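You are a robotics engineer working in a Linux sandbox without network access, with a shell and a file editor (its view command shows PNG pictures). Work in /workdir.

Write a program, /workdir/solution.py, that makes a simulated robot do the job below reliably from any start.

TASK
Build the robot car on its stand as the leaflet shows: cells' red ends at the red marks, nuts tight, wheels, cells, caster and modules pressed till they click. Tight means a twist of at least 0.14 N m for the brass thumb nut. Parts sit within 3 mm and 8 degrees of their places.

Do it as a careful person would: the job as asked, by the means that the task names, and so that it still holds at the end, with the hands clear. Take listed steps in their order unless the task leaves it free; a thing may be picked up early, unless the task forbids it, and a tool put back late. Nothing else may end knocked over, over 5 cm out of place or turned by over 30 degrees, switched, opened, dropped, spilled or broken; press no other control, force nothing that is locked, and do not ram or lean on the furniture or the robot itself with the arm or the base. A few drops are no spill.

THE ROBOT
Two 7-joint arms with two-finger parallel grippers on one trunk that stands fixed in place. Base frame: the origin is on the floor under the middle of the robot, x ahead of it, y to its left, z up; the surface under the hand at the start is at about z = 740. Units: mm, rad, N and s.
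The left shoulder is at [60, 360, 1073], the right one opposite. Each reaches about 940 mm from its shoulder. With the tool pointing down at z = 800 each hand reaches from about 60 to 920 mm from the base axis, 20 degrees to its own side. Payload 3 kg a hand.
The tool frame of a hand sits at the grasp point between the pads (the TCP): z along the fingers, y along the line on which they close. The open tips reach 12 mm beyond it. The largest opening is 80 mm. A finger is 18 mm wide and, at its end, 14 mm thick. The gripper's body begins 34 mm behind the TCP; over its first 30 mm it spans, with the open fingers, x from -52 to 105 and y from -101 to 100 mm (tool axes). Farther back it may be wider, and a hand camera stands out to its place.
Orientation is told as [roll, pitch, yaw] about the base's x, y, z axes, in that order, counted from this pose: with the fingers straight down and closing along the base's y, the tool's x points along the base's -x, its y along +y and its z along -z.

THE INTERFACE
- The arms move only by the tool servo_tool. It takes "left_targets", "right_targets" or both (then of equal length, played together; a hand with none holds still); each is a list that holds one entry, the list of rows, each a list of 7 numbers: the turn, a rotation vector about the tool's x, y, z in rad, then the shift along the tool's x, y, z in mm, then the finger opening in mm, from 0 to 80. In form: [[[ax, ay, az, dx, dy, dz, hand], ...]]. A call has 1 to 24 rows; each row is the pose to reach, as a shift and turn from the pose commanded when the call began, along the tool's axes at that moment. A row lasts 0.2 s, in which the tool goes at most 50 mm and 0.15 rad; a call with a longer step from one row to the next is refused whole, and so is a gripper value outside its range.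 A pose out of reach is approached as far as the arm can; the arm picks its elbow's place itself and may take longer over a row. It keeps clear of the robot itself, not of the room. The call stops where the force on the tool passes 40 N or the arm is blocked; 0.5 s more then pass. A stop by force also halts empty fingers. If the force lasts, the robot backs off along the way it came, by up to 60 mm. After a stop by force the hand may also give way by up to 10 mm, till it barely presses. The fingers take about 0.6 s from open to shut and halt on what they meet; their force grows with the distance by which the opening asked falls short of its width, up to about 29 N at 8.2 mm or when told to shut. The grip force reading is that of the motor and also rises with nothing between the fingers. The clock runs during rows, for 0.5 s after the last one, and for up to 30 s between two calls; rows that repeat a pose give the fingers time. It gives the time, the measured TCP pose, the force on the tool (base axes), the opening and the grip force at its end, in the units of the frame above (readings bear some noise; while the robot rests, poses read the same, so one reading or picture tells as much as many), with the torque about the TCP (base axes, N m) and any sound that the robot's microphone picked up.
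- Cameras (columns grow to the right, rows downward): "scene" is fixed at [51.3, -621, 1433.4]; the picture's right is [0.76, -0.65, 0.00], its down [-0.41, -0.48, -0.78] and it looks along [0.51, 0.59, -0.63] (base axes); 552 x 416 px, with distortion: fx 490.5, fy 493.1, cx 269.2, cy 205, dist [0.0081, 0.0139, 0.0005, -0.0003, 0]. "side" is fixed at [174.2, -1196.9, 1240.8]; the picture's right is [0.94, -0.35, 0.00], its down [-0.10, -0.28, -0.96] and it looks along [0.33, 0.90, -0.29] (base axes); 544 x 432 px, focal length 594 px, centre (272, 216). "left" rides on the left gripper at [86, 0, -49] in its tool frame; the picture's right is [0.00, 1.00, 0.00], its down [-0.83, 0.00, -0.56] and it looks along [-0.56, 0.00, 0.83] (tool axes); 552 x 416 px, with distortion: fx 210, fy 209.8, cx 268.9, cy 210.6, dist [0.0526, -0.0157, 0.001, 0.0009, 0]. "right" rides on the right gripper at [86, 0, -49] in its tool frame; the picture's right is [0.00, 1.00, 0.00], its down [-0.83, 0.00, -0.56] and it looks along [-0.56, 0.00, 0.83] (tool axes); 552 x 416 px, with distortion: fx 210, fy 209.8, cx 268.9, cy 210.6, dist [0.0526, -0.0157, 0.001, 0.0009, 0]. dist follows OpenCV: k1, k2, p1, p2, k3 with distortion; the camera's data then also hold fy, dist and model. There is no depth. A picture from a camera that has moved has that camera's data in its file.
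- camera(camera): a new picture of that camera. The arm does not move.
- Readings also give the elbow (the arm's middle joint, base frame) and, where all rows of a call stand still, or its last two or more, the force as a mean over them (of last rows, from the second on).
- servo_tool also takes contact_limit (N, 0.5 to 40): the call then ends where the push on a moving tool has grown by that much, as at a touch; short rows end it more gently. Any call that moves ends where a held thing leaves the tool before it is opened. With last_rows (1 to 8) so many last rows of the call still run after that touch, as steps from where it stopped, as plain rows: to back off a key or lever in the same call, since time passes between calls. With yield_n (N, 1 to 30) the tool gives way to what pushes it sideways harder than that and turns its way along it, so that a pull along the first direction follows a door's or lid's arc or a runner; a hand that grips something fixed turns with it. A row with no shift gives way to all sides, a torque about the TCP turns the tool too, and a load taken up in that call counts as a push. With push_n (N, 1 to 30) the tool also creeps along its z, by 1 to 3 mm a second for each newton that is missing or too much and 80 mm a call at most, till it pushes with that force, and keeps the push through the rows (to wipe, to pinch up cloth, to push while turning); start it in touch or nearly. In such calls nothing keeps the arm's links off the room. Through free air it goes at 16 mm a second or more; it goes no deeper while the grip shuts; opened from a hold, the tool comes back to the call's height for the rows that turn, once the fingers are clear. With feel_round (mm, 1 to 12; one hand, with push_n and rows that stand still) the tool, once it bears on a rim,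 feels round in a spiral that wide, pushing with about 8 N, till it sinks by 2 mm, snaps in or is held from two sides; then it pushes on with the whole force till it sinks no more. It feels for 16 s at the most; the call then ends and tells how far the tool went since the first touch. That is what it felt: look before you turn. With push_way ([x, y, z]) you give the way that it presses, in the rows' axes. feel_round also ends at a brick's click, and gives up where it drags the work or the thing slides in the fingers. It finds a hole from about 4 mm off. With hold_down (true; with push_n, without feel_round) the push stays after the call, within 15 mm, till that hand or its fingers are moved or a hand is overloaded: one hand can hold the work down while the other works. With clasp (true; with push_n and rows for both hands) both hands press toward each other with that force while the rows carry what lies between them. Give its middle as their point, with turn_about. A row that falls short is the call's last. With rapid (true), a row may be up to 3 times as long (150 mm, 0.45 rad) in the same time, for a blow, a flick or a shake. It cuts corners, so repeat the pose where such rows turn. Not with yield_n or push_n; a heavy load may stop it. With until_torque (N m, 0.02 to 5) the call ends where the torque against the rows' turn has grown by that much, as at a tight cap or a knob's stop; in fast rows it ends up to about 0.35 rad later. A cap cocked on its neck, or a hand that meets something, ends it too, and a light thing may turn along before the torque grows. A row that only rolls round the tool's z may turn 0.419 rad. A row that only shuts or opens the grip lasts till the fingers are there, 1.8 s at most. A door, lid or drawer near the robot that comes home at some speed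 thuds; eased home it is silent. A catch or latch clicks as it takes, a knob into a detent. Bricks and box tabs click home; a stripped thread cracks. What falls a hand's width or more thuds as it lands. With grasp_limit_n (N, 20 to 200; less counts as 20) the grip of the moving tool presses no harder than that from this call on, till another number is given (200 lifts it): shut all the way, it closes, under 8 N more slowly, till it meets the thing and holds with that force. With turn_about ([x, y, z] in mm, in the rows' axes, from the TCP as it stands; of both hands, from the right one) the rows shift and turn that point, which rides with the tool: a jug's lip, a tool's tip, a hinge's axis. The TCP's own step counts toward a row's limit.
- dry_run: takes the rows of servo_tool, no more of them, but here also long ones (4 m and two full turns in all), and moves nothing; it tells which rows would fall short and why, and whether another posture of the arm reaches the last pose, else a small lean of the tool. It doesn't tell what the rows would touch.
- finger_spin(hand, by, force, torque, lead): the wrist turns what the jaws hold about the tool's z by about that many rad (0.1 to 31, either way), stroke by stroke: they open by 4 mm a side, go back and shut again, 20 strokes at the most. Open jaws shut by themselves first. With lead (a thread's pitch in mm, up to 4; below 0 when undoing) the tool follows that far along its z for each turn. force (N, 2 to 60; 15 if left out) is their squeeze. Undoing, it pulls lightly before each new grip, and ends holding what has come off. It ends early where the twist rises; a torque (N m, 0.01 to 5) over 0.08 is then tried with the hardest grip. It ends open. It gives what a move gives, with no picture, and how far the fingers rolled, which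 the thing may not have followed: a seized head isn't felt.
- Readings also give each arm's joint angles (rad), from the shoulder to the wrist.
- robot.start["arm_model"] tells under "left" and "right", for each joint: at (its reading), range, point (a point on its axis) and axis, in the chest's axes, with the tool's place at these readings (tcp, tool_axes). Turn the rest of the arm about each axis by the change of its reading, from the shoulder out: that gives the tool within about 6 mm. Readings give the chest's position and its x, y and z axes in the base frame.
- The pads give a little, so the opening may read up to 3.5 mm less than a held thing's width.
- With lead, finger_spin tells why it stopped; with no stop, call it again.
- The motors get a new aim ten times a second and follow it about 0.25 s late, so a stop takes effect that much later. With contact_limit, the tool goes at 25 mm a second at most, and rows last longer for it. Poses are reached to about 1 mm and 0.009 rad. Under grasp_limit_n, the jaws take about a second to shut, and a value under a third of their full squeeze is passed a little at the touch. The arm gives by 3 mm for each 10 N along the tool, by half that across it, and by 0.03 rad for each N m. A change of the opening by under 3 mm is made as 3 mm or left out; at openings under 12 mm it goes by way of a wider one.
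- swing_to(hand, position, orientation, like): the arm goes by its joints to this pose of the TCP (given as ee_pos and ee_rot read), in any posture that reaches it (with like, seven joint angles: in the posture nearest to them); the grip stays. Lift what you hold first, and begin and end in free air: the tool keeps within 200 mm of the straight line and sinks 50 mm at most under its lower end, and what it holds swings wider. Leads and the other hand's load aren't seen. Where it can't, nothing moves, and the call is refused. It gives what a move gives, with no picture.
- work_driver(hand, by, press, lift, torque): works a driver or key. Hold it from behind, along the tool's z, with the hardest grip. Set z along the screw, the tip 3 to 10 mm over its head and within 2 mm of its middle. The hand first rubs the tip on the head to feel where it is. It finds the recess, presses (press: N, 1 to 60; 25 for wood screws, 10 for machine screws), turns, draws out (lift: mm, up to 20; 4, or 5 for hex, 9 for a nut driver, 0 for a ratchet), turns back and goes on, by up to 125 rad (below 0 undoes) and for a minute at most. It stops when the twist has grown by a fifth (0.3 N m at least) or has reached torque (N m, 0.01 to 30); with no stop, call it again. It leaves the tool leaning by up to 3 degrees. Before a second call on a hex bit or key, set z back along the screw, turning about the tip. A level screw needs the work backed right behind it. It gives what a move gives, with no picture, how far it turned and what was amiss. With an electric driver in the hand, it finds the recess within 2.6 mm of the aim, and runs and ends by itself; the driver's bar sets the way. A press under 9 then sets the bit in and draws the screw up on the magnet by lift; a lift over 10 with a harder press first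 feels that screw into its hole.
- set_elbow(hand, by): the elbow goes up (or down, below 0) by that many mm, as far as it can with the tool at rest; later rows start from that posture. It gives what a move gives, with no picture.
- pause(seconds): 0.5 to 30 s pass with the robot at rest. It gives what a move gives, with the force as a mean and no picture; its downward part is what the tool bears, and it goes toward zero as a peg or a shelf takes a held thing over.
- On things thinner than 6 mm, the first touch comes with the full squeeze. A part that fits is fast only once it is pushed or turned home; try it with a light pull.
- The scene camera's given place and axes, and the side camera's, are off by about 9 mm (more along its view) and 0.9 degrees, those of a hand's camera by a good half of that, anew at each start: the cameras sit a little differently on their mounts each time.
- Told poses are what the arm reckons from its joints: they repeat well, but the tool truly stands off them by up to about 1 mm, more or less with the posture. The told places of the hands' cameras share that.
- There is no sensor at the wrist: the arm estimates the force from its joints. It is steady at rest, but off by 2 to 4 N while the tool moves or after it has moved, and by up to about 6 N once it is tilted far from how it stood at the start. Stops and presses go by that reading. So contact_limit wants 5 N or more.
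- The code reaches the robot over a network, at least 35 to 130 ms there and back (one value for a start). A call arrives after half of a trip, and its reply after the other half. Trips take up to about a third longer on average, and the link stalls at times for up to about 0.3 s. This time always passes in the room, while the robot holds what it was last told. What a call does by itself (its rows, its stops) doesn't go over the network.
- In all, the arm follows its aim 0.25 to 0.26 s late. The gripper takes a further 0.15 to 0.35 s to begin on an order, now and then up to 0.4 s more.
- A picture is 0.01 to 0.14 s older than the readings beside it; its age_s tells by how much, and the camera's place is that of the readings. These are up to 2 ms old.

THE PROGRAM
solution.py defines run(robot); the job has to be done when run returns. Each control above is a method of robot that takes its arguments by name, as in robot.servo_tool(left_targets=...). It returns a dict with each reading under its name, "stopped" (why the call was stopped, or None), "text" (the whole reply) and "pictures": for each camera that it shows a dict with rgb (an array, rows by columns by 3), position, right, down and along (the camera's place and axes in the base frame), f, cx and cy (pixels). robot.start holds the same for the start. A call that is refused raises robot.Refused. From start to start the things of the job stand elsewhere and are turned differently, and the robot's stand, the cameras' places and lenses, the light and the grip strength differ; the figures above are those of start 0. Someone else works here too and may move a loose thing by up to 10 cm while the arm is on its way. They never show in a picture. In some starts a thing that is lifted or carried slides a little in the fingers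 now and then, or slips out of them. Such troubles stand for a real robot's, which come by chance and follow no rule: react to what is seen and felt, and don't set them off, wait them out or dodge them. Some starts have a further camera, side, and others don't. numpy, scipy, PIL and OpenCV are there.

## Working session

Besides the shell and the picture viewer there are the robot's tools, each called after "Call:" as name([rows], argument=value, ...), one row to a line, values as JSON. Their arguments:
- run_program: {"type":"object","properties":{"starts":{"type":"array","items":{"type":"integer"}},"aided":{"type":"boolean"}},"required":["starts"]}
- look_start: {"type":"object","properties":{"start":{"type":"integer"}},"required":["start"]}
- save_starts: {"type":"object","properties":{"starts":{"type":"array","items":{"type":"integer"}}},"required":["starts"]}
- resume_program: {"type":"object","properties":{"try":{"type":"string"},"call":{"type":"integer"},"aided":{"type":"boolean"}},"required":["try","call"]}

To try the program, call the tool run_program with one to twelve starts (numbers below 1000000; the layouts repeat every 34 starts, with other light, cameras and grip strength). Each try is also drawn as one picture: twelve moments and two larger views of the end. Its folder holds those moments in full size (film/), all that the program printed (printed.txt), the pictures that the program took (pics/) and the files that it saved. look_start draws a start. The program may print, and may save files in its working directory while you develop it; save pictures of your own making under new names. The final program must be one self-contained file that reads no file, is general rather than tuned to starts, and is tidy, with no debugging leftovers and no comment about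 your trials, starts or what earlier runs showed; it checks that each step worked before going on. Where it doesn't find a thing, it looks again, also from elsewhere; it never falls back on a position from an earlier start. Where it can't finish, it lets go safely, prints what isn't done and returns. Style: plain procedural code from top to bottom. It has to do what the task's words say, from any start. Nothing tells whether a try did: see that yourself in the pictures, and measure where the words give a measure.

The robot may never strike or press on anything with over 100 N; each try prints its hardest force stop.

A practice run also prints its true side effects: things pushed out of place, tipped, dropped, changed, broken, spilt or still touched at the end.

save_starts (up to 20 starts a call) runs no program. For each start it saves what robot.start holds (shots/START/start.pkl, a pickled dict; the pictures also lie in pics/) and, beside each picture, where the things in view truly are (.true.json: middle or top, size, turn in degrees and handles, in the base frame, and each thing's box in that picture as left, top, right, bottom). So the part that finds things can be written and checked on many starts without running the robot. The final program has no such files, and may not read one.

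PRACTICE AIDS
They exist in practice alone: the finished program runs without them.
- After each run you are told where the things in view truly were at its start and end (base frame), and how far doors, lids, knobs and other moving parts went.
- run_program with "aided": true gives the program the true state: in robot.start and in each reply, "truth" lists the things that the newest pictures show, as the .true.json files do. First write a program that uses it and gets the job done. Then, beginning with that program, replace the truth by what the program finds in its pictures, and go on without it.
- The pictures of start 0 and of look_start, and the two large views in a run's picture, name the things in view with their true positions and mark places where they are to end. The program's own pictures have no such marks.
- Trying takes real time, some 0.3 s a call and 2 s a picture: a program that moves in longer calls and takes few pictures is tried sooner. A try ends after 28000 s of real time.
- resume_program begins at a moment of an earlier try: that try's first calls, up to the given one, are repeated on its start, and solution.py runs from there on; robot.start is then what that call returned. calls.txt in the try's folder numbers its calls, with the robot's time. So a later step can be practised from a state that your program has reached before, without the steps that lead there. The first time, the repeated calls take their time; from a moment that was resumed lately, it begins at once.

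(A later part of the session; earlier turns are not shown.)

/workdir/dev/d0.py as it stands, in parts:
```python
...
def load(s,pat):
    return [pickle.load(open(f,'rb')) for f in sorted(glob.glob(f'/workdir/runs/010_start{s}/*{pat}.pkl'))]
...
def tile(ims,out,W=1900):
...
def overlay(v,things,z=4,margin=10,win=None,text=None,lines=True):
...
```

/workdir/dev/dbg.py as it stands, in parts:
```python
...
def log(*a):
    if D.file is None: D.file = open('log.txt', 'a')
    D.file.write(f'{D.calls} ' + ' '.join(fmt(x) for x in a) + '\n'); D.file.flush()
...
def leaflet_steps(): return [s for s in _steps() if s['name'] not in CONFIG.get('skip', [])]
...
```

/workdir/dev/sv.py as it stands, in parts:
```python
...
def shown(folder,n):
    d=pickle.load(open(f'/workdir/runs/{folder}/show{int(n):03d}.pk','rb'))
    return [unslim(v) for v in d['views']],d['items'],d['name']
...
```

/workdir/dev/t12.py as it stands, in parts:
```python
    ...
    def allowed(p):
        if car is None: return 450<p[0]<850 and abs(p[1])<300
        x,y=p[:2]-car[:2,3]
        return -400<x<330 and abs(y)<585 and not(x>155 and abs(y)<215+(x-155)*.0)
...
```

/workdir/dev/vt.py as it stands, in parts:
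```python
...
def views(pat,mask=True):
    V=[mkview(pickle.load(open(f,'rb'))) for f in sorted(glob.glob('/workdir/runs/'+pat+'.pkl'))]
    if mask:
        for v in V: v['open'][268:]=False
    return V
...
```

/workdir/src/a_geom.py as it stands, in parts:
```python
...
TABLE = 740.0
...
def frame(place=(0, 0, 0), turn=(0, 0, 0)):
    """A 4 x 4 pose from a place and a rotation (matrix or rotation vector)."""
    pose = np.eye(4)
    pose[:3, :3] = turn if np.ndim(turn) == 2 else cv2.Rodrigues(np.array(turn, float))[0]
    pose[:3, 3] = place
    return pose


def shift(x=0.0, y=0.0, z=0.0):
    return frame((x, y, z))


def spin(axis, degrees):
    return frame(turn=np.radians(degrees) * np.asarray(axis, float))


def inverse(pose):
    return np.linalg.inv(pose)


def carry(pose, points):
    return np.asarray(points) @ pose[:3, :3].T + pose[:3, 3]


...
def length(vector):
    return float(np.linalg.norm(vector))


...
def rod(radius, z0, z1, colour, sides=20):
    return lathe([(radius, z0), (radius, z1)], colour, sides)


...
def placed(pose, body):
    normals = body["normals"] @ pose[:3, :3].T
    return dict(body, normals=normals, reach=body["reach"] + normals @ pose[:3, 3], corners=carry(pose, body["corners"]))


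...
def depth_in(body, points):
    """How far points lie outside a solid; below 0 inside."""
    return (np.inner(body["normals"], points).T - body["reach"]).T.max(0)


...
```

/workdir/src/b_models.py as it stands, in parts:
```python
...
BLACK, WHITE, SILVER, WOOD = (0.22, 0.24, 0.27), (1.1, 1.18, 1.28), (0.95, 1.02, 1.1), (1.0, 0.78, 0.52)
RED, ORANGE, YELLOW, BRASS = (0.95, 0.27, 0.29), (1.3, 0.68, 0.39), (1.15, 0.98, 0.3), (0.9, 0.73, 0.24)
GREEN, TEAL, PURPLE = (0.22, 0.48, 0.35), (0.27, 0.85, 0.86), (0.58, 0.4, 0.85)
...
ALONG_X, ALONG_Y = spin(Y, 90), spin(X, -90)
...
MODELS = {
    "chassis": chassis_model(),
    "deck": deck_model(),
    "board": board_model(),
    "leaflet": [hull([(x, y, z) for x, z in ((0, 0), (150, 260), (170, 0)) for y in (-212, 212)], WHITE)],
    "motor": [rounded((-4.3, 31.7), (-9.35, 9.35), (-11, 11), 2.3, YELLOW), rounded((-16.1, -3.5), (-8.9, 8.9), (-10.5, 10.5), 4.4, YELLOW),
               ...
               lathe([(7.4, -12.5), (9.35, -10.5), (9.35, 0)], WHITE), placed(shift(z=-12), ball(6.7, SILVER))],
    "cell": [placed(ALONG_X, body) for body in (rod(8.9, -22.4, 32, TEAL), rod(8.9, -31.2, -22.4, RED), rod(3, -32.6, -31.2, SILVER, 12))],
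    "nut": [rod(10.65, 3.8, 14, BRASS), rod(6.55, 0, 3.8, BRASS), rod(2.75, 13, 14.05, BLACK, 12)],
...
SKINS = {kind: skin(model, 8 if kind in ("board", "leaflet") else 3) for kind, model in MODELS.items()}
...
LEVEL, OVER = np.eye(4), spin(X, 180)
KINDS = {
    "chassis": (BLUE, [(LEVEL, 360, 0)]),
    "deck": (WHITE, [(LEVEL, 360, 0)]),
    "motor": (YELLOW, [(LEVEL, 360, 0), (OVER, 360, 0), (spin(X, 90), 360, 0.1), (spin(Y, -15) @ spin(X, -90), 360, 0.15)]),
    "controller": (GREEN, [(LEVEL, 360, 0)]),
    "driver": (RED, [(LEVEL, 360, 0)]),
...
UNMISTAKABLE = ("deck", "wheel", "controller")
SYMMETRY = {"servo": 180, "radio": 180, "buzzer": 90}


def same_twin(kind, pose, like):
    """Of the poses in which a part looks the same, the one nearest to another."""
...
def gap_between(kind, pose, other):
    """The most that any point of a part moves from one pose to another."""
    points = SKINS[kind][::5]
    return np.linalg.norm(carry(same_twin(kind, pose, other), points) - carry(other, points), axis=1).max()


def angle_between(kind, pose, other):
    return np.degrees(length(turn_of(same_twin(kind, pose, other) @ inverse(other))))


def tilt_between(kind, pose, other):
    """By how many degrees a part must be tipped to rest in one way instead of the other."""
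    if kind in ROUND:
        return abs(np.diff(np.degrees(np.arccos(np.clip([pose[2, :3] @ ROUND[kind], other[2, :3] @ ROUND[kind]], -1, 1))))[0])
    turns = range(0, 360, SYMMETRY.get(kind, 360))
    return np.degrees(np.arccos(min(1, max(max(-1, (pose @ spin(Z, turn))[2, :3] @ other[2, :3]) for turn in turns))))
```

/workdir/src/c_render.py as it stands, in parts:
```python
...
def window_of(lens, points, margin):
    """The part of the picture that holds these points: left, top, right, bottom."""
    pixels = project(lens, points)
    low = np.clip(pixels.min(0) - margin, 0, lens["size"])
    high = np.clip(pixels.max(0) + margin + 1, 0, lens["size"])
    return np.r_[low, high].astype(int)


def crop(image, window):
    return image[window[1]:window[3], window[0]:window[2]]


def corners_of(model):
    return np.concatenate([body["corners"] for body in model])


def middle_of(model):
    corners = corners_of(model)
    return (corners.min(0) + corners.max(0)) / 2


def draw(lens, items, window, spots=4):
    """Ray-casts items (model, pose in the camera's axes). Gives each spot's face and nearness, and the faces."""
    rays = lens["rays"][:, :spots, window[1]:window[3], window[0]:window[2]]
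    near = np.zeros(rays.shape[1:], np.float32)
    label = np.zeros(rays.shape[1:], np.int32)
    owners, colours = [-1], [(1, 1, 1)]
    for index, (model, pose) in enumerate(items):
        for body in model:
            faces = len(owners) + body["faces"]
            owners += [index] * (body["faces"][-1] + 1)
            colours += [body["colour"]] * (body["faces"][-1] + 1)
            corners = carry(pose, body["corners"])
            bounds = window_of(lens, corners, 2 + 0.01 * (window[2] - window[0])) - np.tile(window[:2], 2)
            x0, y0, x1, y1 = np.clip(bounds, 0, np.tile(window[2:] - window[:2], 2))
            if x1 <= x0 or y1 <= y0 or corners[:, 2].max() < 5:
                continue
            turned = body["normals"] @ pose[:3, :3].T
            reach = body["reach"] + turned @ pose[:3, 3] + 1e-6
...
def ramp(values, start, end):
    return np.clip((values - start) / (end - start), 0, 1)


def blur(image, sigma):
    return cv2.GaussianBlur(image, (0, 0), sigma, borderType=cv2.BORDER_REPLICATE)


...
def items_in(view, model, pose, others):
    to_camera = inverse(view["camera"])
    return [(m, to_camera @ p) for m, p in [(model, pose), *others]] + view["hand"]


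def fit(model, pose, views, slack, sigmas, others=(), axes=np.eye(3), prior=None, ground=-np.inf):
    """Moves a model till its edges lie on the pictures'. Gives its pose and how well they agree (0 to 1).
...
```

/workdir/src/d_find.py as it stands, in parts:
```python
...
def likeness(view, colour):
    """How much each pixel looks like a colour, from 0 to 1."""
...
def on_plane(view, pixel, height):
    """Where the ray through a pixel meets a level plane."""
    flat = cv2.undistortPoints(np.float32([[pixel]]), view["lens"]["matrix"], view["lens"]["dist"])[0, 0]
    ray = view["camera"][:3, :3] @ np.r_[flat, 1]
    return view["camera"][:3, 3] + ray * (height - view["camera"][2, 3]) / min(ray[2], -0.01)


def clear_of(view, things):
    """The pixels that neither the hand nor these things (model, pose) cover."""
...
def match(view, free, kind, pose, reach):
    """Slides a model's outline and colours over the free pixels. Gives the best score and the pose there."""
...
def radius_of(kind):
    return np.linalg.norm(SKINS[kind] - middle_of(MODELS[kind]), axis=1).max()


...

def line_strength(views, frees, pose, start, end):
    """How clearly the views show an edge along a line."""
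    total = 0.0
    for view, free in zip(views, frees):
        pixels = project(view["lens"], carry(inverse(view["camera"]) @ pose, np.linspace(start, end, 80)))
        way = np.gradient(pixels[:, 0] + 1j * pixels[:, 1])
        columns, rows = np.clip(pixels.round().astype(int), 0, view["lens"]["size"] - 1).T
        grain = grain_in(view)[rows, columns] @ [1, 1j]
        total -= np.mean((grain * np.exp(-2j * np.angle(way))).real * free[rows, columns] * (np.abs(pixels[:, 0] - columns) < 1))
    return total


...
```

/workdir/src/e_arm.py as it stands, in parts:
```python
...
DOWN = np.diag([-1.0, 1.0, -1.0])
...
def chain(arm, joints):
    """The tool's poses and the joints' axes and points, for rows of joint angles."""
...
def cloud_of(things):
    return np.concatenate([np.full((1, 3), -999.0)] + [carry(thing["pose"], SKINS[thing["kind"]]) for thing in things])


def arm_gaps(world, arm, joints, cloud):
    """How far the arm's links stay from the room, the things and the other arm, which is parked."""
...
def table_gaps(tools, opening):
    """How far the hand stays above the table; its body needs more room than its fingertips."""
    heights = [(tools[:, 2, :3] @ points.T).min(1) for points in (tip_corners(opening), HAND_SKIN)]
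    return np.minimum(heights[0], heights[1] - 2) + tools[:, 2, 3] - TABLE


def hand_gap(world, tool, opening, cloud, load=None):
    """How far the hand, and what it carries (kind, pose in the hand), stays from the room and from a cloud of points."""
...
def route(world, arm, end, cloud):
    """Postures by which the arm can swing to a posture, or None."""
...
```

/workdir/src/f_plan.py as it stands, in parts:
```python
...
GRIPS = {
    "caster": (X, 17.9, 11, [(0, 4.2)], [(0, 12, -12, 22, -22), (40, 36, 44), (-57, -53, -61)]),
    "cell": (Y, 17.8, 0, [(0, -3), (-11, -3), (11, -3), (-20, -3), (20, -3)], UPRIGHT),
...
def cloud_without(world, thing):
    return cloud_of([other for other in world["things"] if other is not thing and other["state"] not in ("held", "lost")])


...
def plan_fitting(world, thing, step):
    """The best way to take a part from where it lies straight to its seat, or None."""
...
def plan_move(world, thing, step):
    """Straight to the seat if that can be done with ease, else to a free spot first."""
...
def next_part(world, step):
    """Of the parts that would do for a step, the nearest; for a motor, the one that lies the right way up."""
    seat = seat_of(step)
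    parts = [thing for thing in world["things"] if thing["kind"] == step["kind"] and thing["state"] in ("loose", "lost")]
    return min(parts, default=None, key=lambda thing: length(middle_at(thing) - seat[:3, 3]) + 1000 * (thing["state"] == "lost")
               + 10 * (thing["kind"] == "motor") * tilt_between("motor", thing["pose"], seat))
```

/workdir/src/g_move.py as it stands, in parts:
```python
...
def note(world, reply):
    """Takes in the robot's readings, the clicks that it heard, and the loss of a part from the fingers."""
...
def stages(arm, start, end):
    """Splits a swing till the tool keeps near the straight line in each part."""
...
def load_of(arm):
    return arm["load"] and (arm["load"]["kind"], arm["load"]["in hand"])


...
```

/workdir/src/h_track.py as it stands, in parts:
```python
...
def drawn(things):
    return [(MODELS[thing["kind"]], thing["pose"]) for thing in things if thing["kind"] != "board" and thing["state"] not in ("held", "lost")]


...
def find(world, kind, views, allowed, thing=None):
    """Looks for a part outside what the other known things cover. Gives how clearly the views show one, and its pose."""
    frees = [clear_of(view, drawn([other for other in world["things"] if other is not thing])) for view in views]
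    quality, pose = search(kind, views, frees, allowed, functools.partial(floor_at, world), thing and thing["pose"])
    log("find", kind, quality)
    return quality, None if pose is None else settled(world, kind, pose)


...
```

```bash
cd /workdir; sed -n '2613,2616p' runs/020_start40/texts.txt | grep -oE "^[0-9]+ [a-z_]+|right_ee_pos: [^\\]*|right_ee_rot: [^\\]*|right_joint angles: [^\\]*|left_ee_pos: [^\\]*"; grep -m1 -A3 "=== right lamp" runs/020_start40/log.txt; tail -n +2610 runs/020_start40/calls.txt | head -10 | cut -c1-400; cd dev; cat > t37.py <<'EOF'
from d0 import *
import re
def state(folder,ck,call):
    w,_,_=pickle.load(open(f'/workdir/runs/{folder}/world_{ck:04d}.pk','rb'))
    line=[l for l in open(f'/workdir/runs/{folder}/texts.txt') if l.startswith(f'{call} ')][0]
    r={'text':''}
    for k,v in re.findall(r'((?:left|right)_[a-z_ ]+): (\[[^\]]*\]|[-\d.]+)',line): r[k]=json.loads(v)
    note(w,r);return w
if __name__=='__main__':
    w=state('020_start40',71,107);arm=w['arms']['left'];print(arm['range'],arm['parked'])
    cell=[t for t in w['things'] if t['kind']=='cell'];cell=min(cell,key=lambda t:length(t['pose'][:2,3]-(632,235)))
    cell['pose']=frame((417,242,748.9))@spin(Z,-60)
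    step=dict(leaflet_steps()[1],host=w['car']);plan=plan_fitting(w,cell,step)
    print(plan['above'],plan['over'],arm['joints'])
    cell.update({'state':'held','in hand':inverse(plan['grip'])});arm['load']=cell
    cloud=cloud_of([t for t in w['things'] if t is not cell])
    print(route(w,arm,plan['over'],cloud))
    joints=np.linspace(arm['joints'],plan['over'],12);tools=chain(arm,joints)[0]
    print(tools[:,:3,3].T,arm_gaps(w,arm,joints,cloud),table_gaps(tools,17),[round(hand_gap(w,t,17,cloud[::3],load_of(arm))) for t in tools],sep='\n')
EOF
python t37.py
```

```text
2613 servo_tool
left_ee_pos: [329.8, 330.8, 1079.7]
right_ee_pos: [630.6, -382.4, 814.3]
right_ee_rot: [0.002, -0.565, -0.078]
right_joint angles: [0.417, 0.578, -0.318, 2.061, 2.279, 0.035, -1.997]
2614 swing_to
left_ee_pos: [329.8, 330.5, 1079.8]
right_ee_pos: [630.6, -383.2, 879.9]
right_ee_rot: [-0.003, -0.567, -0.077]
right_joint angles: [0.143, 0.4, 0.005, 2.143, 1.915, -0.133, -1.726]
2615 swing_to
left_ee_pos: [330.0, 330.8, 1079.7]
right_ee_pos: [630.6, -381.1, 815.0]
right_ee_rot: [0.003, -0.56, -0.071]
right_joint angles: [0.394, 0.571, -0.291, 2.061, 2.257, 0.026, -1.99]
2616 pause
left_ee_pos: [329.9, 330.7, 1079.7]
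right_ee_pos: [630.5, -381.1, 814.9]
right_ee_rot: [0.003, -0.558, -0.072]
right_joint angles: [0.394, 0.571, -0.29, 2.061, 2.257, 0.026, -1.99]
2598 === right lamp t=4410 cpu=684 real=5860
2598 PLAN set right  lean 32>-52 w 17.3 cost 7 (646.5 -379.7 746.0) (412.3 -43.9 740.4)
2605 find lamp 0.93
2605 found 0.86 [-0.4 0.7 -0.2 | -0.2 0.3 0.1]
2610 4427.7 s servo_tool
2611 4428.9 s servo_tool
2612 4429.0 s camera
2613 4430.6 s servo_tool
2614 4432.2 s swing_to
2615 4433.7 s swing_to
2616 4434.8 s pause
2617 4436.8 s servo_tool
2618 4439.5 s servo_tool
2619 4441.1 s servo_tool
[[-2.86 -1.73 -2.86  0.1  -2.86 -0.58 -3.65]
 [ 2.86  1.73  2.86  3.04  2.86  3.12  2.08]] [ 0.18 -0.95 -0.06  2.82 -0.05  1.26  0.16]
[ 0.33  0.11 -0.01  2.79  0.01  0.24 -0.73] [ 0.49  0.79  0.06  1.46 -0.05  0.88  0.57] [ 0.38  0.11 -0.05  2.79  0.04  0.23 -0.76]
[array([ 0.49,  0.79,  0.06,  1.46, -0.05,  0.88,  0.57])]
[[416.59 450.88 483.32 513.79 542.2  568.49 592.61 614.55 634.3  651.89 667.35 680.73]
 [240.86 220.04 198.16 175.45 152.13 128.44 104.64  80.99  57.77  35.22  13.62  -6.8 ]
 [816.73 819.46 822.24 825.06 827.92 830.84 833.81 836.85 839.94 843.1  846.33 849.6 ]]
[122. 122. 122. 122. 122. 122. 122. 122. 122. 122. 122. 122.]
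[64.34 67.07 69.84 72.65 75.51 78.43 81.4  84.44 87.55 90.73 93.98 97.28]
[20, 20, 20, 20, 20, 20, 20, 20, 20, 20, 20, 20]
```

```bash
cd /workdir; for n in 89 90 241; do sed -n "${n}p" runs/020_start40/texts.txt | grep -oE "^[0-9]+ [a-z_]+|t: [0-9.]+|left_ee_pos: [^\\]*|left_finger_gap: [^\\]*|heard[^\\]*|stopped[^\\]*|left the[^\\]*" | tr '\n' ' '; echo; done; grep -h SOUND runs/020_start*/log.txt | cut -d' ' -f3- | sort | uniq -c; cd dev; cat > t38.py <<'EOF'
from t37 import *
w=state('020_start40',2598,2613);arm=w['arms']['right']
step=[s for s in leaflet_steps() if s['name']=='right lamp'][0];step['host']=w['done']['deck']
th=next_part(w,step);plan=plan_move(w,th,step);print(plan['above'],plan['over'])
th.update({'state':'held','in hand':inverse(plan['grip'])});arm['load']=th
cloud=cloud_without(w,th);way=route(w,arm,plan['over'],cloud)
for a,b in zip([arm['joints']]+way,way):
    for s in stages(arm,a,b): print(s,chain(arm,s[None])[0][0,:3,3])
EOF
python t38.py
```

```text
89 camera 
90 servo_tool t: 136.6 left_ee_pos: [611.2, -6.7, 858.5] left_finger_gap: 0.0 stopped in row 3 (left hand): the held thing left the tool; the commanded pose is now the measured one" 
241 servo_tool t: 323.4 left_ee_pos: [420.0, 241.8, 816.0] left_finger_gap: 0.0 stopped in row 5 (left hand): the held thing left the tool; the commanded pose is now the measured one" 
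     68 heard: snap
[ 0.41  0.57 -0.31  2.07  2.24  0.03 -1.97] [ 0.85  0.64  0.09  1.89 -0.54  1.45 -0.32]
[ 0.11  0.4   0.04  2.14  1.94 -0.14 -1.76] [ 630.23 -382.9   880.06]
[ 0.48  0.46  0.07  2.02  0.71  0.7  -1.07] [555.82  -5.53 868.81]
[ 0.85  0.52  0.09  1.91 -0.52  1.54 -0.37] [414.96 -36.81 880.  ]
[ 0.85  0.64  0.09  1.89 -0.54  1.45 -0.32] [414.98 -36.79 818.1 ]
```

```bash
cd /workdir; for n in 146 147 149 150; do sed -n "${n}p" runs/020_start50/texts.txt | sed 's/\\n/\n/g' | grep -vE "right_|chest|moment|gripper_force|elbow" | tr '\n' ' ' | cut -c1-520; echo; done; cat runs/020_start*/texts.txt | sed 's/\\n/\n/g' | grep -vE "^(left_|right_|chest|[0-9]+ |(left|right) joints allow)" | sed 's/[-0-9.]\+/N/g' | cut -c1-150 | sort | uniq -c | sort -rn | head -30
```

```text
146 servo_tool real=1.3 pics=[] {} "t: 225.6 left_ee_pos: [780.9, -7.7, 817.9] left_ee_rot: [0.005, 0.115, -3.133] left_force: [-0.4, 0.3, 0.2] left_finger_gap: 21.8 left_joint angles: [0.469, 1.161, 0.023, 0.901, -0.084, 0.976, -2.613] left joints allow a turn about the tool's z of: [1.047, -4.887] 

147 servo_tool real=1.3 pics=[] {} "t: 227.2 left_ee_pos: [779.1, -6.4, 823.4] left_ee_rot: [0.0, 0.005, 3.14] left_force: [0.5, 0.2, 0.9] left_finger_gap: 21.8 left_joint angles: [0.483, 1.375, -0.044, 0.468, 0.044, 1.295, -2.679] left joints allow a turn about the tool's z of: [0.0, 0.0] 

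149 servo_tool real=1.5 pics=[] {'contact_limit': 6} "t: 229.8 left_ee_pos: [779.0, -6.3, 823.4] left_ee_rot: [0.0, 0.005, 3.14] left_force: [0.4, 0.3, 0.9] left_finger_gap: 0.0 left_joint angles: [0.483, 1.375, -0.044, 0.468, 0.042, 1.295, -2.679] left hand out of reach, approached as far as the arm can: row 1 (row 1: the arm is stretched; short by 3.0 mm and 0.0 rad) left joints allow a turn about the tool's z of: [1.047, -4.712] 

150 servo_tool real=1.6 pics=[] {'push_n': 5, 'push_way': [-0.004999979166692708, 0.0, 0.9999875000260418]} "t: 231.8 left_ee_pos: [778.4, -6.1, 813.8] left_ee_rot: [0.0, 0.005, 3.14] left_force: [0.7, 1.1, 0.8] left_mean force: [0.67, 0.69, 0.81] left_finger_gap: 0.0 left_joint angles: [0.483, 1.388, -0.042, 0.469, 0.04, 1.281, -2.679] left joints allow a turn about the tool's z of: [0.873, -4.712] 

    924 stops so far: N, the hardest at N N"
    186 stops so far: N, the hardest at N N'
    106 stopped in row N (right hand): the force on the tool changed by as much as was asked; the commanded pose now lies on the row's line, as far along as t
     59 heard: snap"
     52 stopped in row N (left hand): the force on the tool changed by as much as was asked; the commanded pose now lies on the row's line, as far along as th
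     38 the right tool went since the first touch: [N, N, N]
     38 stops so far: N, the hardest at N N
     38 fingers rolled: N
     37 stopped in row N (right hand): it sank and bears again, or is held from two sides; the commanded pose is now the measured one"
     35 the left tool went since the first touch: [N, N, N]
     31 stopped in row N (left hand): it sank and bears again, or is held from two sides; the commanded pose is now the measured one"
     20 strokes: N'
     18 strokes: N
     18 stopped: the twist at the wrist rose to the torque asked for'
     18 left hand out of reach, approached as far as the arm can: row N (row N: the arm is stretched; short by N mm and N rad)
      9 heard: snap
      3 stopped in row N (right hand): the force on the tool passed its limit at N N (the readings are from after the stop); the commanded pose is now the mea
      3 stopped in row N (left hand): the held thing left the tool; the commanded pose is now the measured one"
```

```bash
cd /workdir/dev; cat >> t38.py <<'EOF'
a=np.array([0.143, 0.4, 0.005, 2.143, 1.915, -0.133, -1.726]);b=stages(arm,way[0],way[1])[0]
T=chain(arm,np.linspace(a,b,9))[0];P=T[:,:3,3];print(P.T,np.linalg.norm(P-np.linspace(P[0],P[-1],9),axis=1),np.degrees(np.arccos(-T[:,2,2])),sep='\n')
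print(Rotation.from_matrix(T[-1][:3,:3]@DOWN).as_euler('xyz'))
import collections
# how large were accepted swings, and how well did they land on `like`
mx=[]
for f in glob.glob('/workdir/runs/020_*/texts.txt'):
    prev={}
    for l in open(f):
        J={s:np.array(json.loads(m)) for s,m in re.findall(r'(left|right)_joint angles: (\[[^\]]*\])',l)}
        P={s:np.array(json.loads(m)) for s,m in re.findall(r'(left|right)_ee_pos: (\[[^\]]*\])',l)}
        if ' swing_to ' in l[:16] and prev:
            s='left' if "'left'" in l[:70] else 'right';ar=w['arms'][s]
            Q=chain(ar,np.linspace(prev[s],J[s],17))[0][:,:3,3]
            mx.append((np.linalg.norm(Q-np.linspace(Q[0],Q[-1],17),axis=1).max(),min(Q[0,2],Q[-1,2])-Q[:,2].min(),np.abs(prev[s]-J[s]).max(),prev[s][5]*J[s][5]))
        if J: prev=J
mx=np.array(mx);print(len(mx),np.percentile(mx,[50,90,99,100],axis=0),(mx[:,3]<0).sum())
EOF
python t38.py | tail -12
```

```text
[ 0.85  0.52  0.09  1.91 -0.52  1.54 -0.37] [414.96 -36.81 880.  ]
[ 0.85  0.64  0.09  1.89 -0.54  1.45 -0.32] [414.98 -36.79 818.1 ]
[[ 630.25  655.56  670.46  674.19  666.82  649.31  623.37  591.31  555.82]
 [-383.67 -334.01 -279.27 -222.45 -166.67 -114.85  -69.56  -32.73   -5.53]
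 [ 879.06  883.04  886.1   887.68  887.42  885.2   881.1   875.46  868.81]]
[ 0.   35.09 60.41 75.46 80.04 74.25 58.49 33.43  0.  ]
[32.4  34.44 35.67 36.03 35.53 34.23 32.23 29.72 26.99]
[ 0.37 -0.29  0.99]
1308 [[ 20.36   0.     0.98   0.54]
 [ 84.06   2.5    2.55   1.5 ]
 [123.32  20.06   3.79   3.25]
 [129.9   28.72   4.65   4.04]] 117
```

```bash
cd /workdir; cp -r src src_020; python - <<'EOF'
import re
def sub(f,a,b,n=1):
    s=open(f).read(); assert s.count(a)>=1,(f,a); open(f,'w').write(s.replace(a,b) if n==0 else s.replace(a,b,n))
# models
sub('src/b_models.py','''    "cell": [placed(ALONG_X, body) for body in (rod(8.9, -22.4, 32, TEAL), rod(8.9, -31.2, -22.4, RED), rod(3, -32.6, -31.2, SILVER, 12))],''',
'''    "cell": [placed(ALONG_X, body) for body in (rod(9, -22.4, 31.1, TEAL), rod(9, -31, -22.4, RED), rod(8.5, -31.8, 32.2, SILVER),
                                                rod(3.3, -32.8, -31.8, SILVER, 12))],''')
sub('src/b_models.py','''SYMMETRY = {"servo": 180, "radio": 180, "buzzer": 90}
''','''SYMMETRY = {"servo": 180, "radio": 180, "buzzer": 90}
# The turns of a lamp that move nothing but its bulb.
LAMP_TURNS = [flip @ spin(Z, turn) for flip in (LEVEL, shift(z=20.9) @ OVER) for turn in range(0, 360, 90)]
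''')
sub('src/f_plan.py','[(0, 4.2)], [(0, 12','[(0, 5.8)], [(0, 12')
# draw: skip whole models that lie outside the window
sub('src/c_render.py','''    for index, (model, pose) in enumerate(items):
        for body in model:
''','''    for index, (model, pose) in enumerate(items):
        outline = window_of(lens, carry(pose, corners_of(model)), 10)
        for body in model if (outline[:2] < window[2:]).all() and (outline[2:] > window[:2]).all() else ():
''')
sub('src/d_find.py','''def line_strength(''','''def in_sight(view, kind, pose, others):
    """The share of a part that neither the hand nor other things hide in a view."""
    items = items_in(view, MODELS[kind], pose, others)
    window = window_of(view["lens"], carry(items[0][1], corners_of(items[0][0])), 1)
    if min(window[2:] - window[:2]) < 4:
        return 0.0
    alone, among = (draw(view["lens"], some, window, 1) for some in (items[:1], items))
    return ((among["owners"][among["label"][0]] == 0) & crop(view["open"], window)).sum() / (1 + (alone["label"] > 0).sum())


def rating(kind, pose, views, others):
    """How well the edges and colours of a part in this pose agree with the views that show it."""
    shares = [0.01 + ramp(in_sight(view, kind, pose, others), 0.3, 0.8) for view in views]
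    scores = [fit(MODELS[kind], pose, [view], (1, 1, 1, 1, 1, 1), (1,), others)[1] + match(view, clear_of(view, []), kind, pose, 1)[0] for view in views]
    return np.dot(shares, scores) / max(1, sum(shares)) / 2


@functools.cache
def attitudes(kind):
    """Ways for a part to lie or lean, whichever side is up."""
    found = []
    for tilt, axis, face in itertools.product((0, 22, -22, 45), (X, Y), (LEVEL, OVER, ALONG_X, ALONG_Y, spin(X, 90), spin(Y, -90))):
        if all(tilt_between(kind, spin(axis, tilt) @ face, other) > 10 for other in found):
            found.append(spin(axis, tilt) @ face)
    return [spin(Z, yaw) @ pose for pose in found for yaw in range(0, 360, 20)]


def strays(view, kind, others):
    """Patches of a part's colour on or beside known things that don't have this colour there: (strength, place)."""
    lens, colour = view["lens"], KINDS[kind][0]
    scene = draw(lens, [(model, inverse(view["camera"]) @ pose) for model, pose in others], np.r_[0, 0, lens["size"]], 1)
    near, own = scene["near"][0], (scene["colours"] == np.float32(colour)).all(1)[scene["label"][0]].astype(np.uint8)
    odd = likeness(view, colour) * clear_of(view, []) * (cv2.dilate(own, np.ones((7, 7), np.uint8)) == 0)
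    sigma = 0.25 * np.sort(np.ptp(SKINS[kind], axis=0))[1] * lens["matrix"][0, 0] / (view["camera"][2, 3] - TABLE - 20)
    patches = blur(odd.astype(np.float32), sigma)
    peaks = (patches == cv2.dilate(patches, np.ones((4 * int(sigma) + 3,) * 2, np.uint8))) & (patches > 0.12)
    for row, column in np.argwhere(peaks & (cv2.dilate(near, np.ones((31, 31), np.uint8)) > 0)):
        height = carry(view["camera"], lens["rays"][:, 0, row, column] / near[row, column])[2] if near[row, column] else TABLE
        yield patches[row, column], on_plane(view, (column, row), height + 10)


def judge_among(kind, pose, views, others):
    """Fits a guess to the first view, moves it along the line of sight till the others agree, and fits it to all."""
    pose = fit(MODELS[kind], pose, views[:1], (20, 20, 2, 20, 20, 30), (2.5, 2, 1.5, 1.2))[0]
    ray = carry(pose, middle_of(MODELS[kind])) - views[0]["camera"][:3, 3]
    poses = [frame(ray * along / length(ray)) @ pose for along in (0, *range(-24, 25, 4))]
    pose = max(poses, key=lambda pose: sum(match(view, clear_of(view, []), kind, pose, 1)[0] for view in views[1:]))
    pose = fit(MODELS[kind], pose, views, (6, 6, 6, 15, 15, 15), (2.5, 2, 1.5, 1.2, 1, 1), others)[0]
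    return rating(kind, pose, views, others), pose


def search_among(kind, views, others, allowed, expected):
    """Looks for a part that lies on or against other things, in any attitude."""
    best, places, middle = (0.0, None), [], middle_of(MODELS[kind])
    if expected is not None:
        best = judge_among(kind, expected, sorted(views, key=lambda view: -in_sight(view, kind, expected, others)), others)
    patches = [(strength, place, view) for view in views for strength, place in strays(view, kind, others) if allowed(place)]
    for _, place, view in sorted(patches, key=lambda patch: -patch[0]):
        if best[0] > 0.75 or len(places) == 4 or any(length(place - other) < 0.6 * radius_of(kind) for other in places):
            continue
        places.append(place)
        reach = int((0.5 * radius_of(kind) + 5) * view["lens"]["matrix"][0, 0] / length(view["camera"][:3, 3] - place))
        free, tried = clear_of(view, []), []
        guesses = [match(view, free, kind, frame(place - carry(pose, middle)) @ pose, reach) for pose in attitudes(kind)]
        for score, pose in sorted(guesses, key=lambda guess: -guess[0])[:60]:
            if score > max(0.4, 0.7 * best[0]) and len(tried) < 6 and all(angle_between(kind, pose, other) > 30 for other in tried):
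                tried.append(pose)
                best = max(best, judge_among(kind, pose, [view] + [other for other in views if other is not view], others), key=lambda find: find[0])
    return best


def line_strength(''')
EOF
cd dev; cat > t39.py <<'EOF'
# fitted part treated as lost: is it found on the car?
from sv import *
import multiprocessing as mp
def job(a):
    folder,n=a
    vs,items,name=shown(folder,n);kind,pose=items[0];others=[(MODELS[k],p) for k,p in items[1:]]
    t=time.process_time()
    q,p=search_among(kind,vs,others,lambda place: length(place-pose[:3,3])<150,None)
    return f"{folder[-2:]}/{n} {name:11s} q {q:.2f} true {rating(kind,pose,vs,others):.2f} gap {gap_between(kind,p,pose) if p is not None else -1:.1f} {time.process_time()-t:.0f}s"
if __name__=='__main__':
    jobs=[]
    for folder in sys.argv[1:]:
        L=open(f'/workdir/runs/{folder}/log.txt').read().split('\n')
        for i,l in enumerate(L):
            if ' check ' in l: jobs.append((folder,int(L[i+1].split()[-1])))
    with mp.Pool(2) as P:
        r=P.map(job,jobs,1)
    h=(len(r)+1)//2
    for a,b in itertools.zip_longest(r[:h],r[h:],fillvalue=''): print(f'{a:58s}',b)
EOF
export OMP_NUM_THREADS=1 OPENBLAS_NUM_THREADS=1; time python t39.py 020_start48 020_start50
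```

```text
48/28 caster      q 1.05 true 1.02 gap 38.6 2s             50/13 caster      q 1.06 true 1.04 gap 38.0 2s
48/34 left cell   q 0.86 true 0.90 gap 78.3 3s             50/18 left cell   q 0.76 true 0.88 gap 84.7 3s
48/39 right cell  q 0.82 true 0.89 gap 3.5 6s              50/23 right cell  q 0.86 true 0.67 gap 9.5 3s
48/45 left motor  q 0.89 true 0.89 gap 2.6 10s             50/28 left motor  q 0.77 true 0.96 gap 49.5 10s
48/50 right motor q 0.75 true 0.94 gap 57.2 22s            50/33 right motor q 0.84 true 0.96 gap 123.7 12s
48/55 left wheel  q 0.84 true 0.60 gap 2.6 2s              50/44 left wheel  q 0.69 true 0.59 gap 2.9 13s
48/64 right wheel q 0.73 true 0.63 gap 5.5 14s             50/54 right wheel q 0.84 true 0.72 gap 1.0 4s
48/69 deck        q 0.61 true 0.87 gap 108.6 29s           50/59 deck        q 0.38 true 0.55 gap 173.5 26s
48/74 front nut   q 0.69 true 0.72 gap 20.8 5s             50/64 front nut   q 0.90 true 0.86 gap 2.2 3s
48/79 rear nut    q 0.96 true 0.88 gap 1.7 2s              50/69 rear nut    q 0.83 true 0.87 gap 120.9 2s
48/88 servo       q 0.77 true 0.80 gap 79.5 7s             50/82 servo       q 0.75 true 0.72 gap 88.7 7s
48/106 controller  q 0.86 true 0.84 gap 1.1 12s            50/96 controller  q 0.59 true 0.85 gap 76.7 13s
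48/116 radio       q 0.76 true 0.79 gap 2.8 7s             50/105 radio       q 0.95 true 0.91 gap 1.5 3s
48/129 buzzer      q 0.52 true 0.75 gap 61.2 6s            50/118 buzzer      q 0.32 true 0.85 gap 57.5 6s
48/138 left lamp   q 0.83 true 0.84 gap 24.6 4s            50/127 left lamp   q 0.88 true 0.70 gap 23.7 5s
48/147 right lamp  q 0.87 true 0.68 gap 24.8 4s            50/136 right lamp  q 0.96 true 0.91 gap 25.5 4s
48/152 driver      q 0.91 true 0.79 gap 3.0 18s            50/141 driver      q 0.94 true 0.85 gap 1.8 18s
48/161 sonar       q 0.85 true 0.70 gap 2.7 6s             50/152 sonar       q 0.86 true 0.72 gap 2.7 6s
real	2m37.809s
user	4m59.901s
sys	0m0.415s
```

```bash
cd /workdir; python - <<'EOF'
def sub(f,a,b,n=1):
    s=open(f).read(); assert s.count(a)>=1,(f,a); open(f,'w').write(s.replace(a,b) if n==0 else s.replace(a,b,n))
sub('src/d_find.py','''    return rating(kind, pose, views, others), pose
''','''    return rating(kind, pose, views, others) - 2 * buried(kind, pose, others), pose
''')
sub('src/d_find.py','''def judge_among(''','''def buried(kind, pose, others):
    """The share of a part that would stick in other things or in the table."""
    points = carry(pose, SKINS[kind][::4])
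    depths = [depth_in(body, carry(inverse(place), points)) for model, place in others for body in model]
    return np.mean(np.min(depths + [points[:, 2] - TABLE], 0) < -2)


def judge_among(''')
sub('src/d_find.py','best[0] > 0.75 or len(places) == 4','best[0] > 0.85 or len(places) == 4')
EOF
cd dev; cat > t39.py <<'EOF'
# fitted part treated as lost: is it found on the car?
from sv import *
import multiprocessing as mp
def case(folder,n,call):
    vs,items,name=shown(folder,n);kind,pose=items[0]
    f=min(f for f in glob.glob(f'/workdir/runs/{folder}/world_*.pk') if int(f[-7:-3])>=call)
    w=pickle.load(open(f,'rb'))[0];th=w['done'][name]
    return vs,kind,pose,name,drawn([t for t in w['things'] if t is not th])
def job(a):
    vs,kind,pose,name,others=case(*a)
    t=time.process_time()
    q,p=search_among(kind,vs,others,lambda place: length(place-pose[:3,3])<150,None)
    if p is not None and gap_between(kind,p,pose)>6: pickle.dump((a,p),open(f'/tmp/f_{a[0][-2:]}_{a[1]}.pk','wb'))
    return f"{a[0][-2:]}/{a[1]} {name:11s} q {q:.2f} true {rating(kind,pose,vs,others):.2f} gap {gap_between(kind,p,pose) if p is not None else -1:.1f} {time.process_time()-t:.0f}s"
if __name__=='__main__':
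    jobs=[]
    for folder in sys.argv[1:]:
        L=open(f'/workdir/runs/{folder}/log.txt').read().split('\n')
        for i,l in enumerate(L):
            if ' check ' in l and not any(k in L[i+2] for k in ('caster','lamp','driver','sonar','radio')): jobs.append((folder,int(L[i+1].split()[-1]),int(l.split()[0])))
    with mp.Pool(2) as P:
        r=P.map(job,jobs,1)
    h=(len(r)+1)//2
    for a,b in itertools.zip_longest(r[:h],r[h:],fillvalue=''): print(f'{a:58s}',b)
EOF
export OMP_NUM_THREADS=1 OPENBLAS_NUM_THREADS=1; rm -f /tmp/f_*.pk; time python t39.py 020_start48 020_start50; cat > t40.py <<'EOF'
from t39 import *
ims=[]
for f in sorted(glob.glob('/tmp/f_*.pk')):
    a,p=pickle.load(open(f,'rb'));vs,kind,pose,name,others=case(*a);v=vs[0]
    pts=np.r_[carry(inverse(v['camera'])@p,SKINS[kind]),carry(inverse(v['camera'])@pose,SKINS[kind])]
    ims.append(overlay(v,[(MODELS[kind],p)],2 if kind!='deck' else 1,win=window_of(v['lens'],pts,15),text=f'{f[7:-3]} {name}'))
tile(ims,'s',1500)
EOF
python t40.py
```

```text
48/34 left cell   q 0.99 true 0.90 gap 3.5 6s              50/18 left cell   q 0.99 true 0.88 gap 1.8 6s
48/39 right cell  q 0.82 true 0.89 gap 3.5 6s              50/23 right cell  q 0.86 true 0.67 gap 9.5 3s
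48/45 left motor  q 0.89 true 0.89 gap 2.6 10s             50/28 left motor  q 0.99 true 0.96 gap 1.4 21s
48/50 right motor q 0.65 true 0.94 gap 80.4 18s            50/33 right motor q 0.70 true 0.96 gap 28.1 27s
48/55 left wheel  q 0.84 true 0.60 gap 2.6 4s              50/44 left wheel  q 0.69 true 0.59 gap 2.9 18s
48/64 right wheel q 0.73 true 0.63 gap 5.5 14s             50/54 right wheel q 0.84 true 0.72 gap 1.0 8s
48/69 deck        q 0.58 true 0.87 gap 108.5 28s           50/59 deck        q 0.35 true 0.55 gap 118.0 29s
48/74 front nut   q 0.69 true 0.72 gap 20.8 5s             50/64 front nut   q 0.90 true 0.86 gap 2.2 3s
48/79 rear nut    q 0.96 true 0.88 gap 1.7 2s              50/69 rear nut    q 0.88 true 0.87 gap 3.8 3s
48/88 servo       q 0.77 true 0.80 gap 79.5 15s            50/82 servo       q 0.78 true 0.72 gap 81.0 14s
48/106 controller  q 0.86 true 0.84 gap 1.1 12s            50/96 controller  q 0.59 true 0.85 gap 76.7 14s
48/129 buzzer      q 0.60 true 0.75 gap 100.8 8s           50/118 buzzer      q 0.47 true 0.85 gap 105.0 8s
real	2m24.364s
user	4m44.616s
sys	0m0.327s
```

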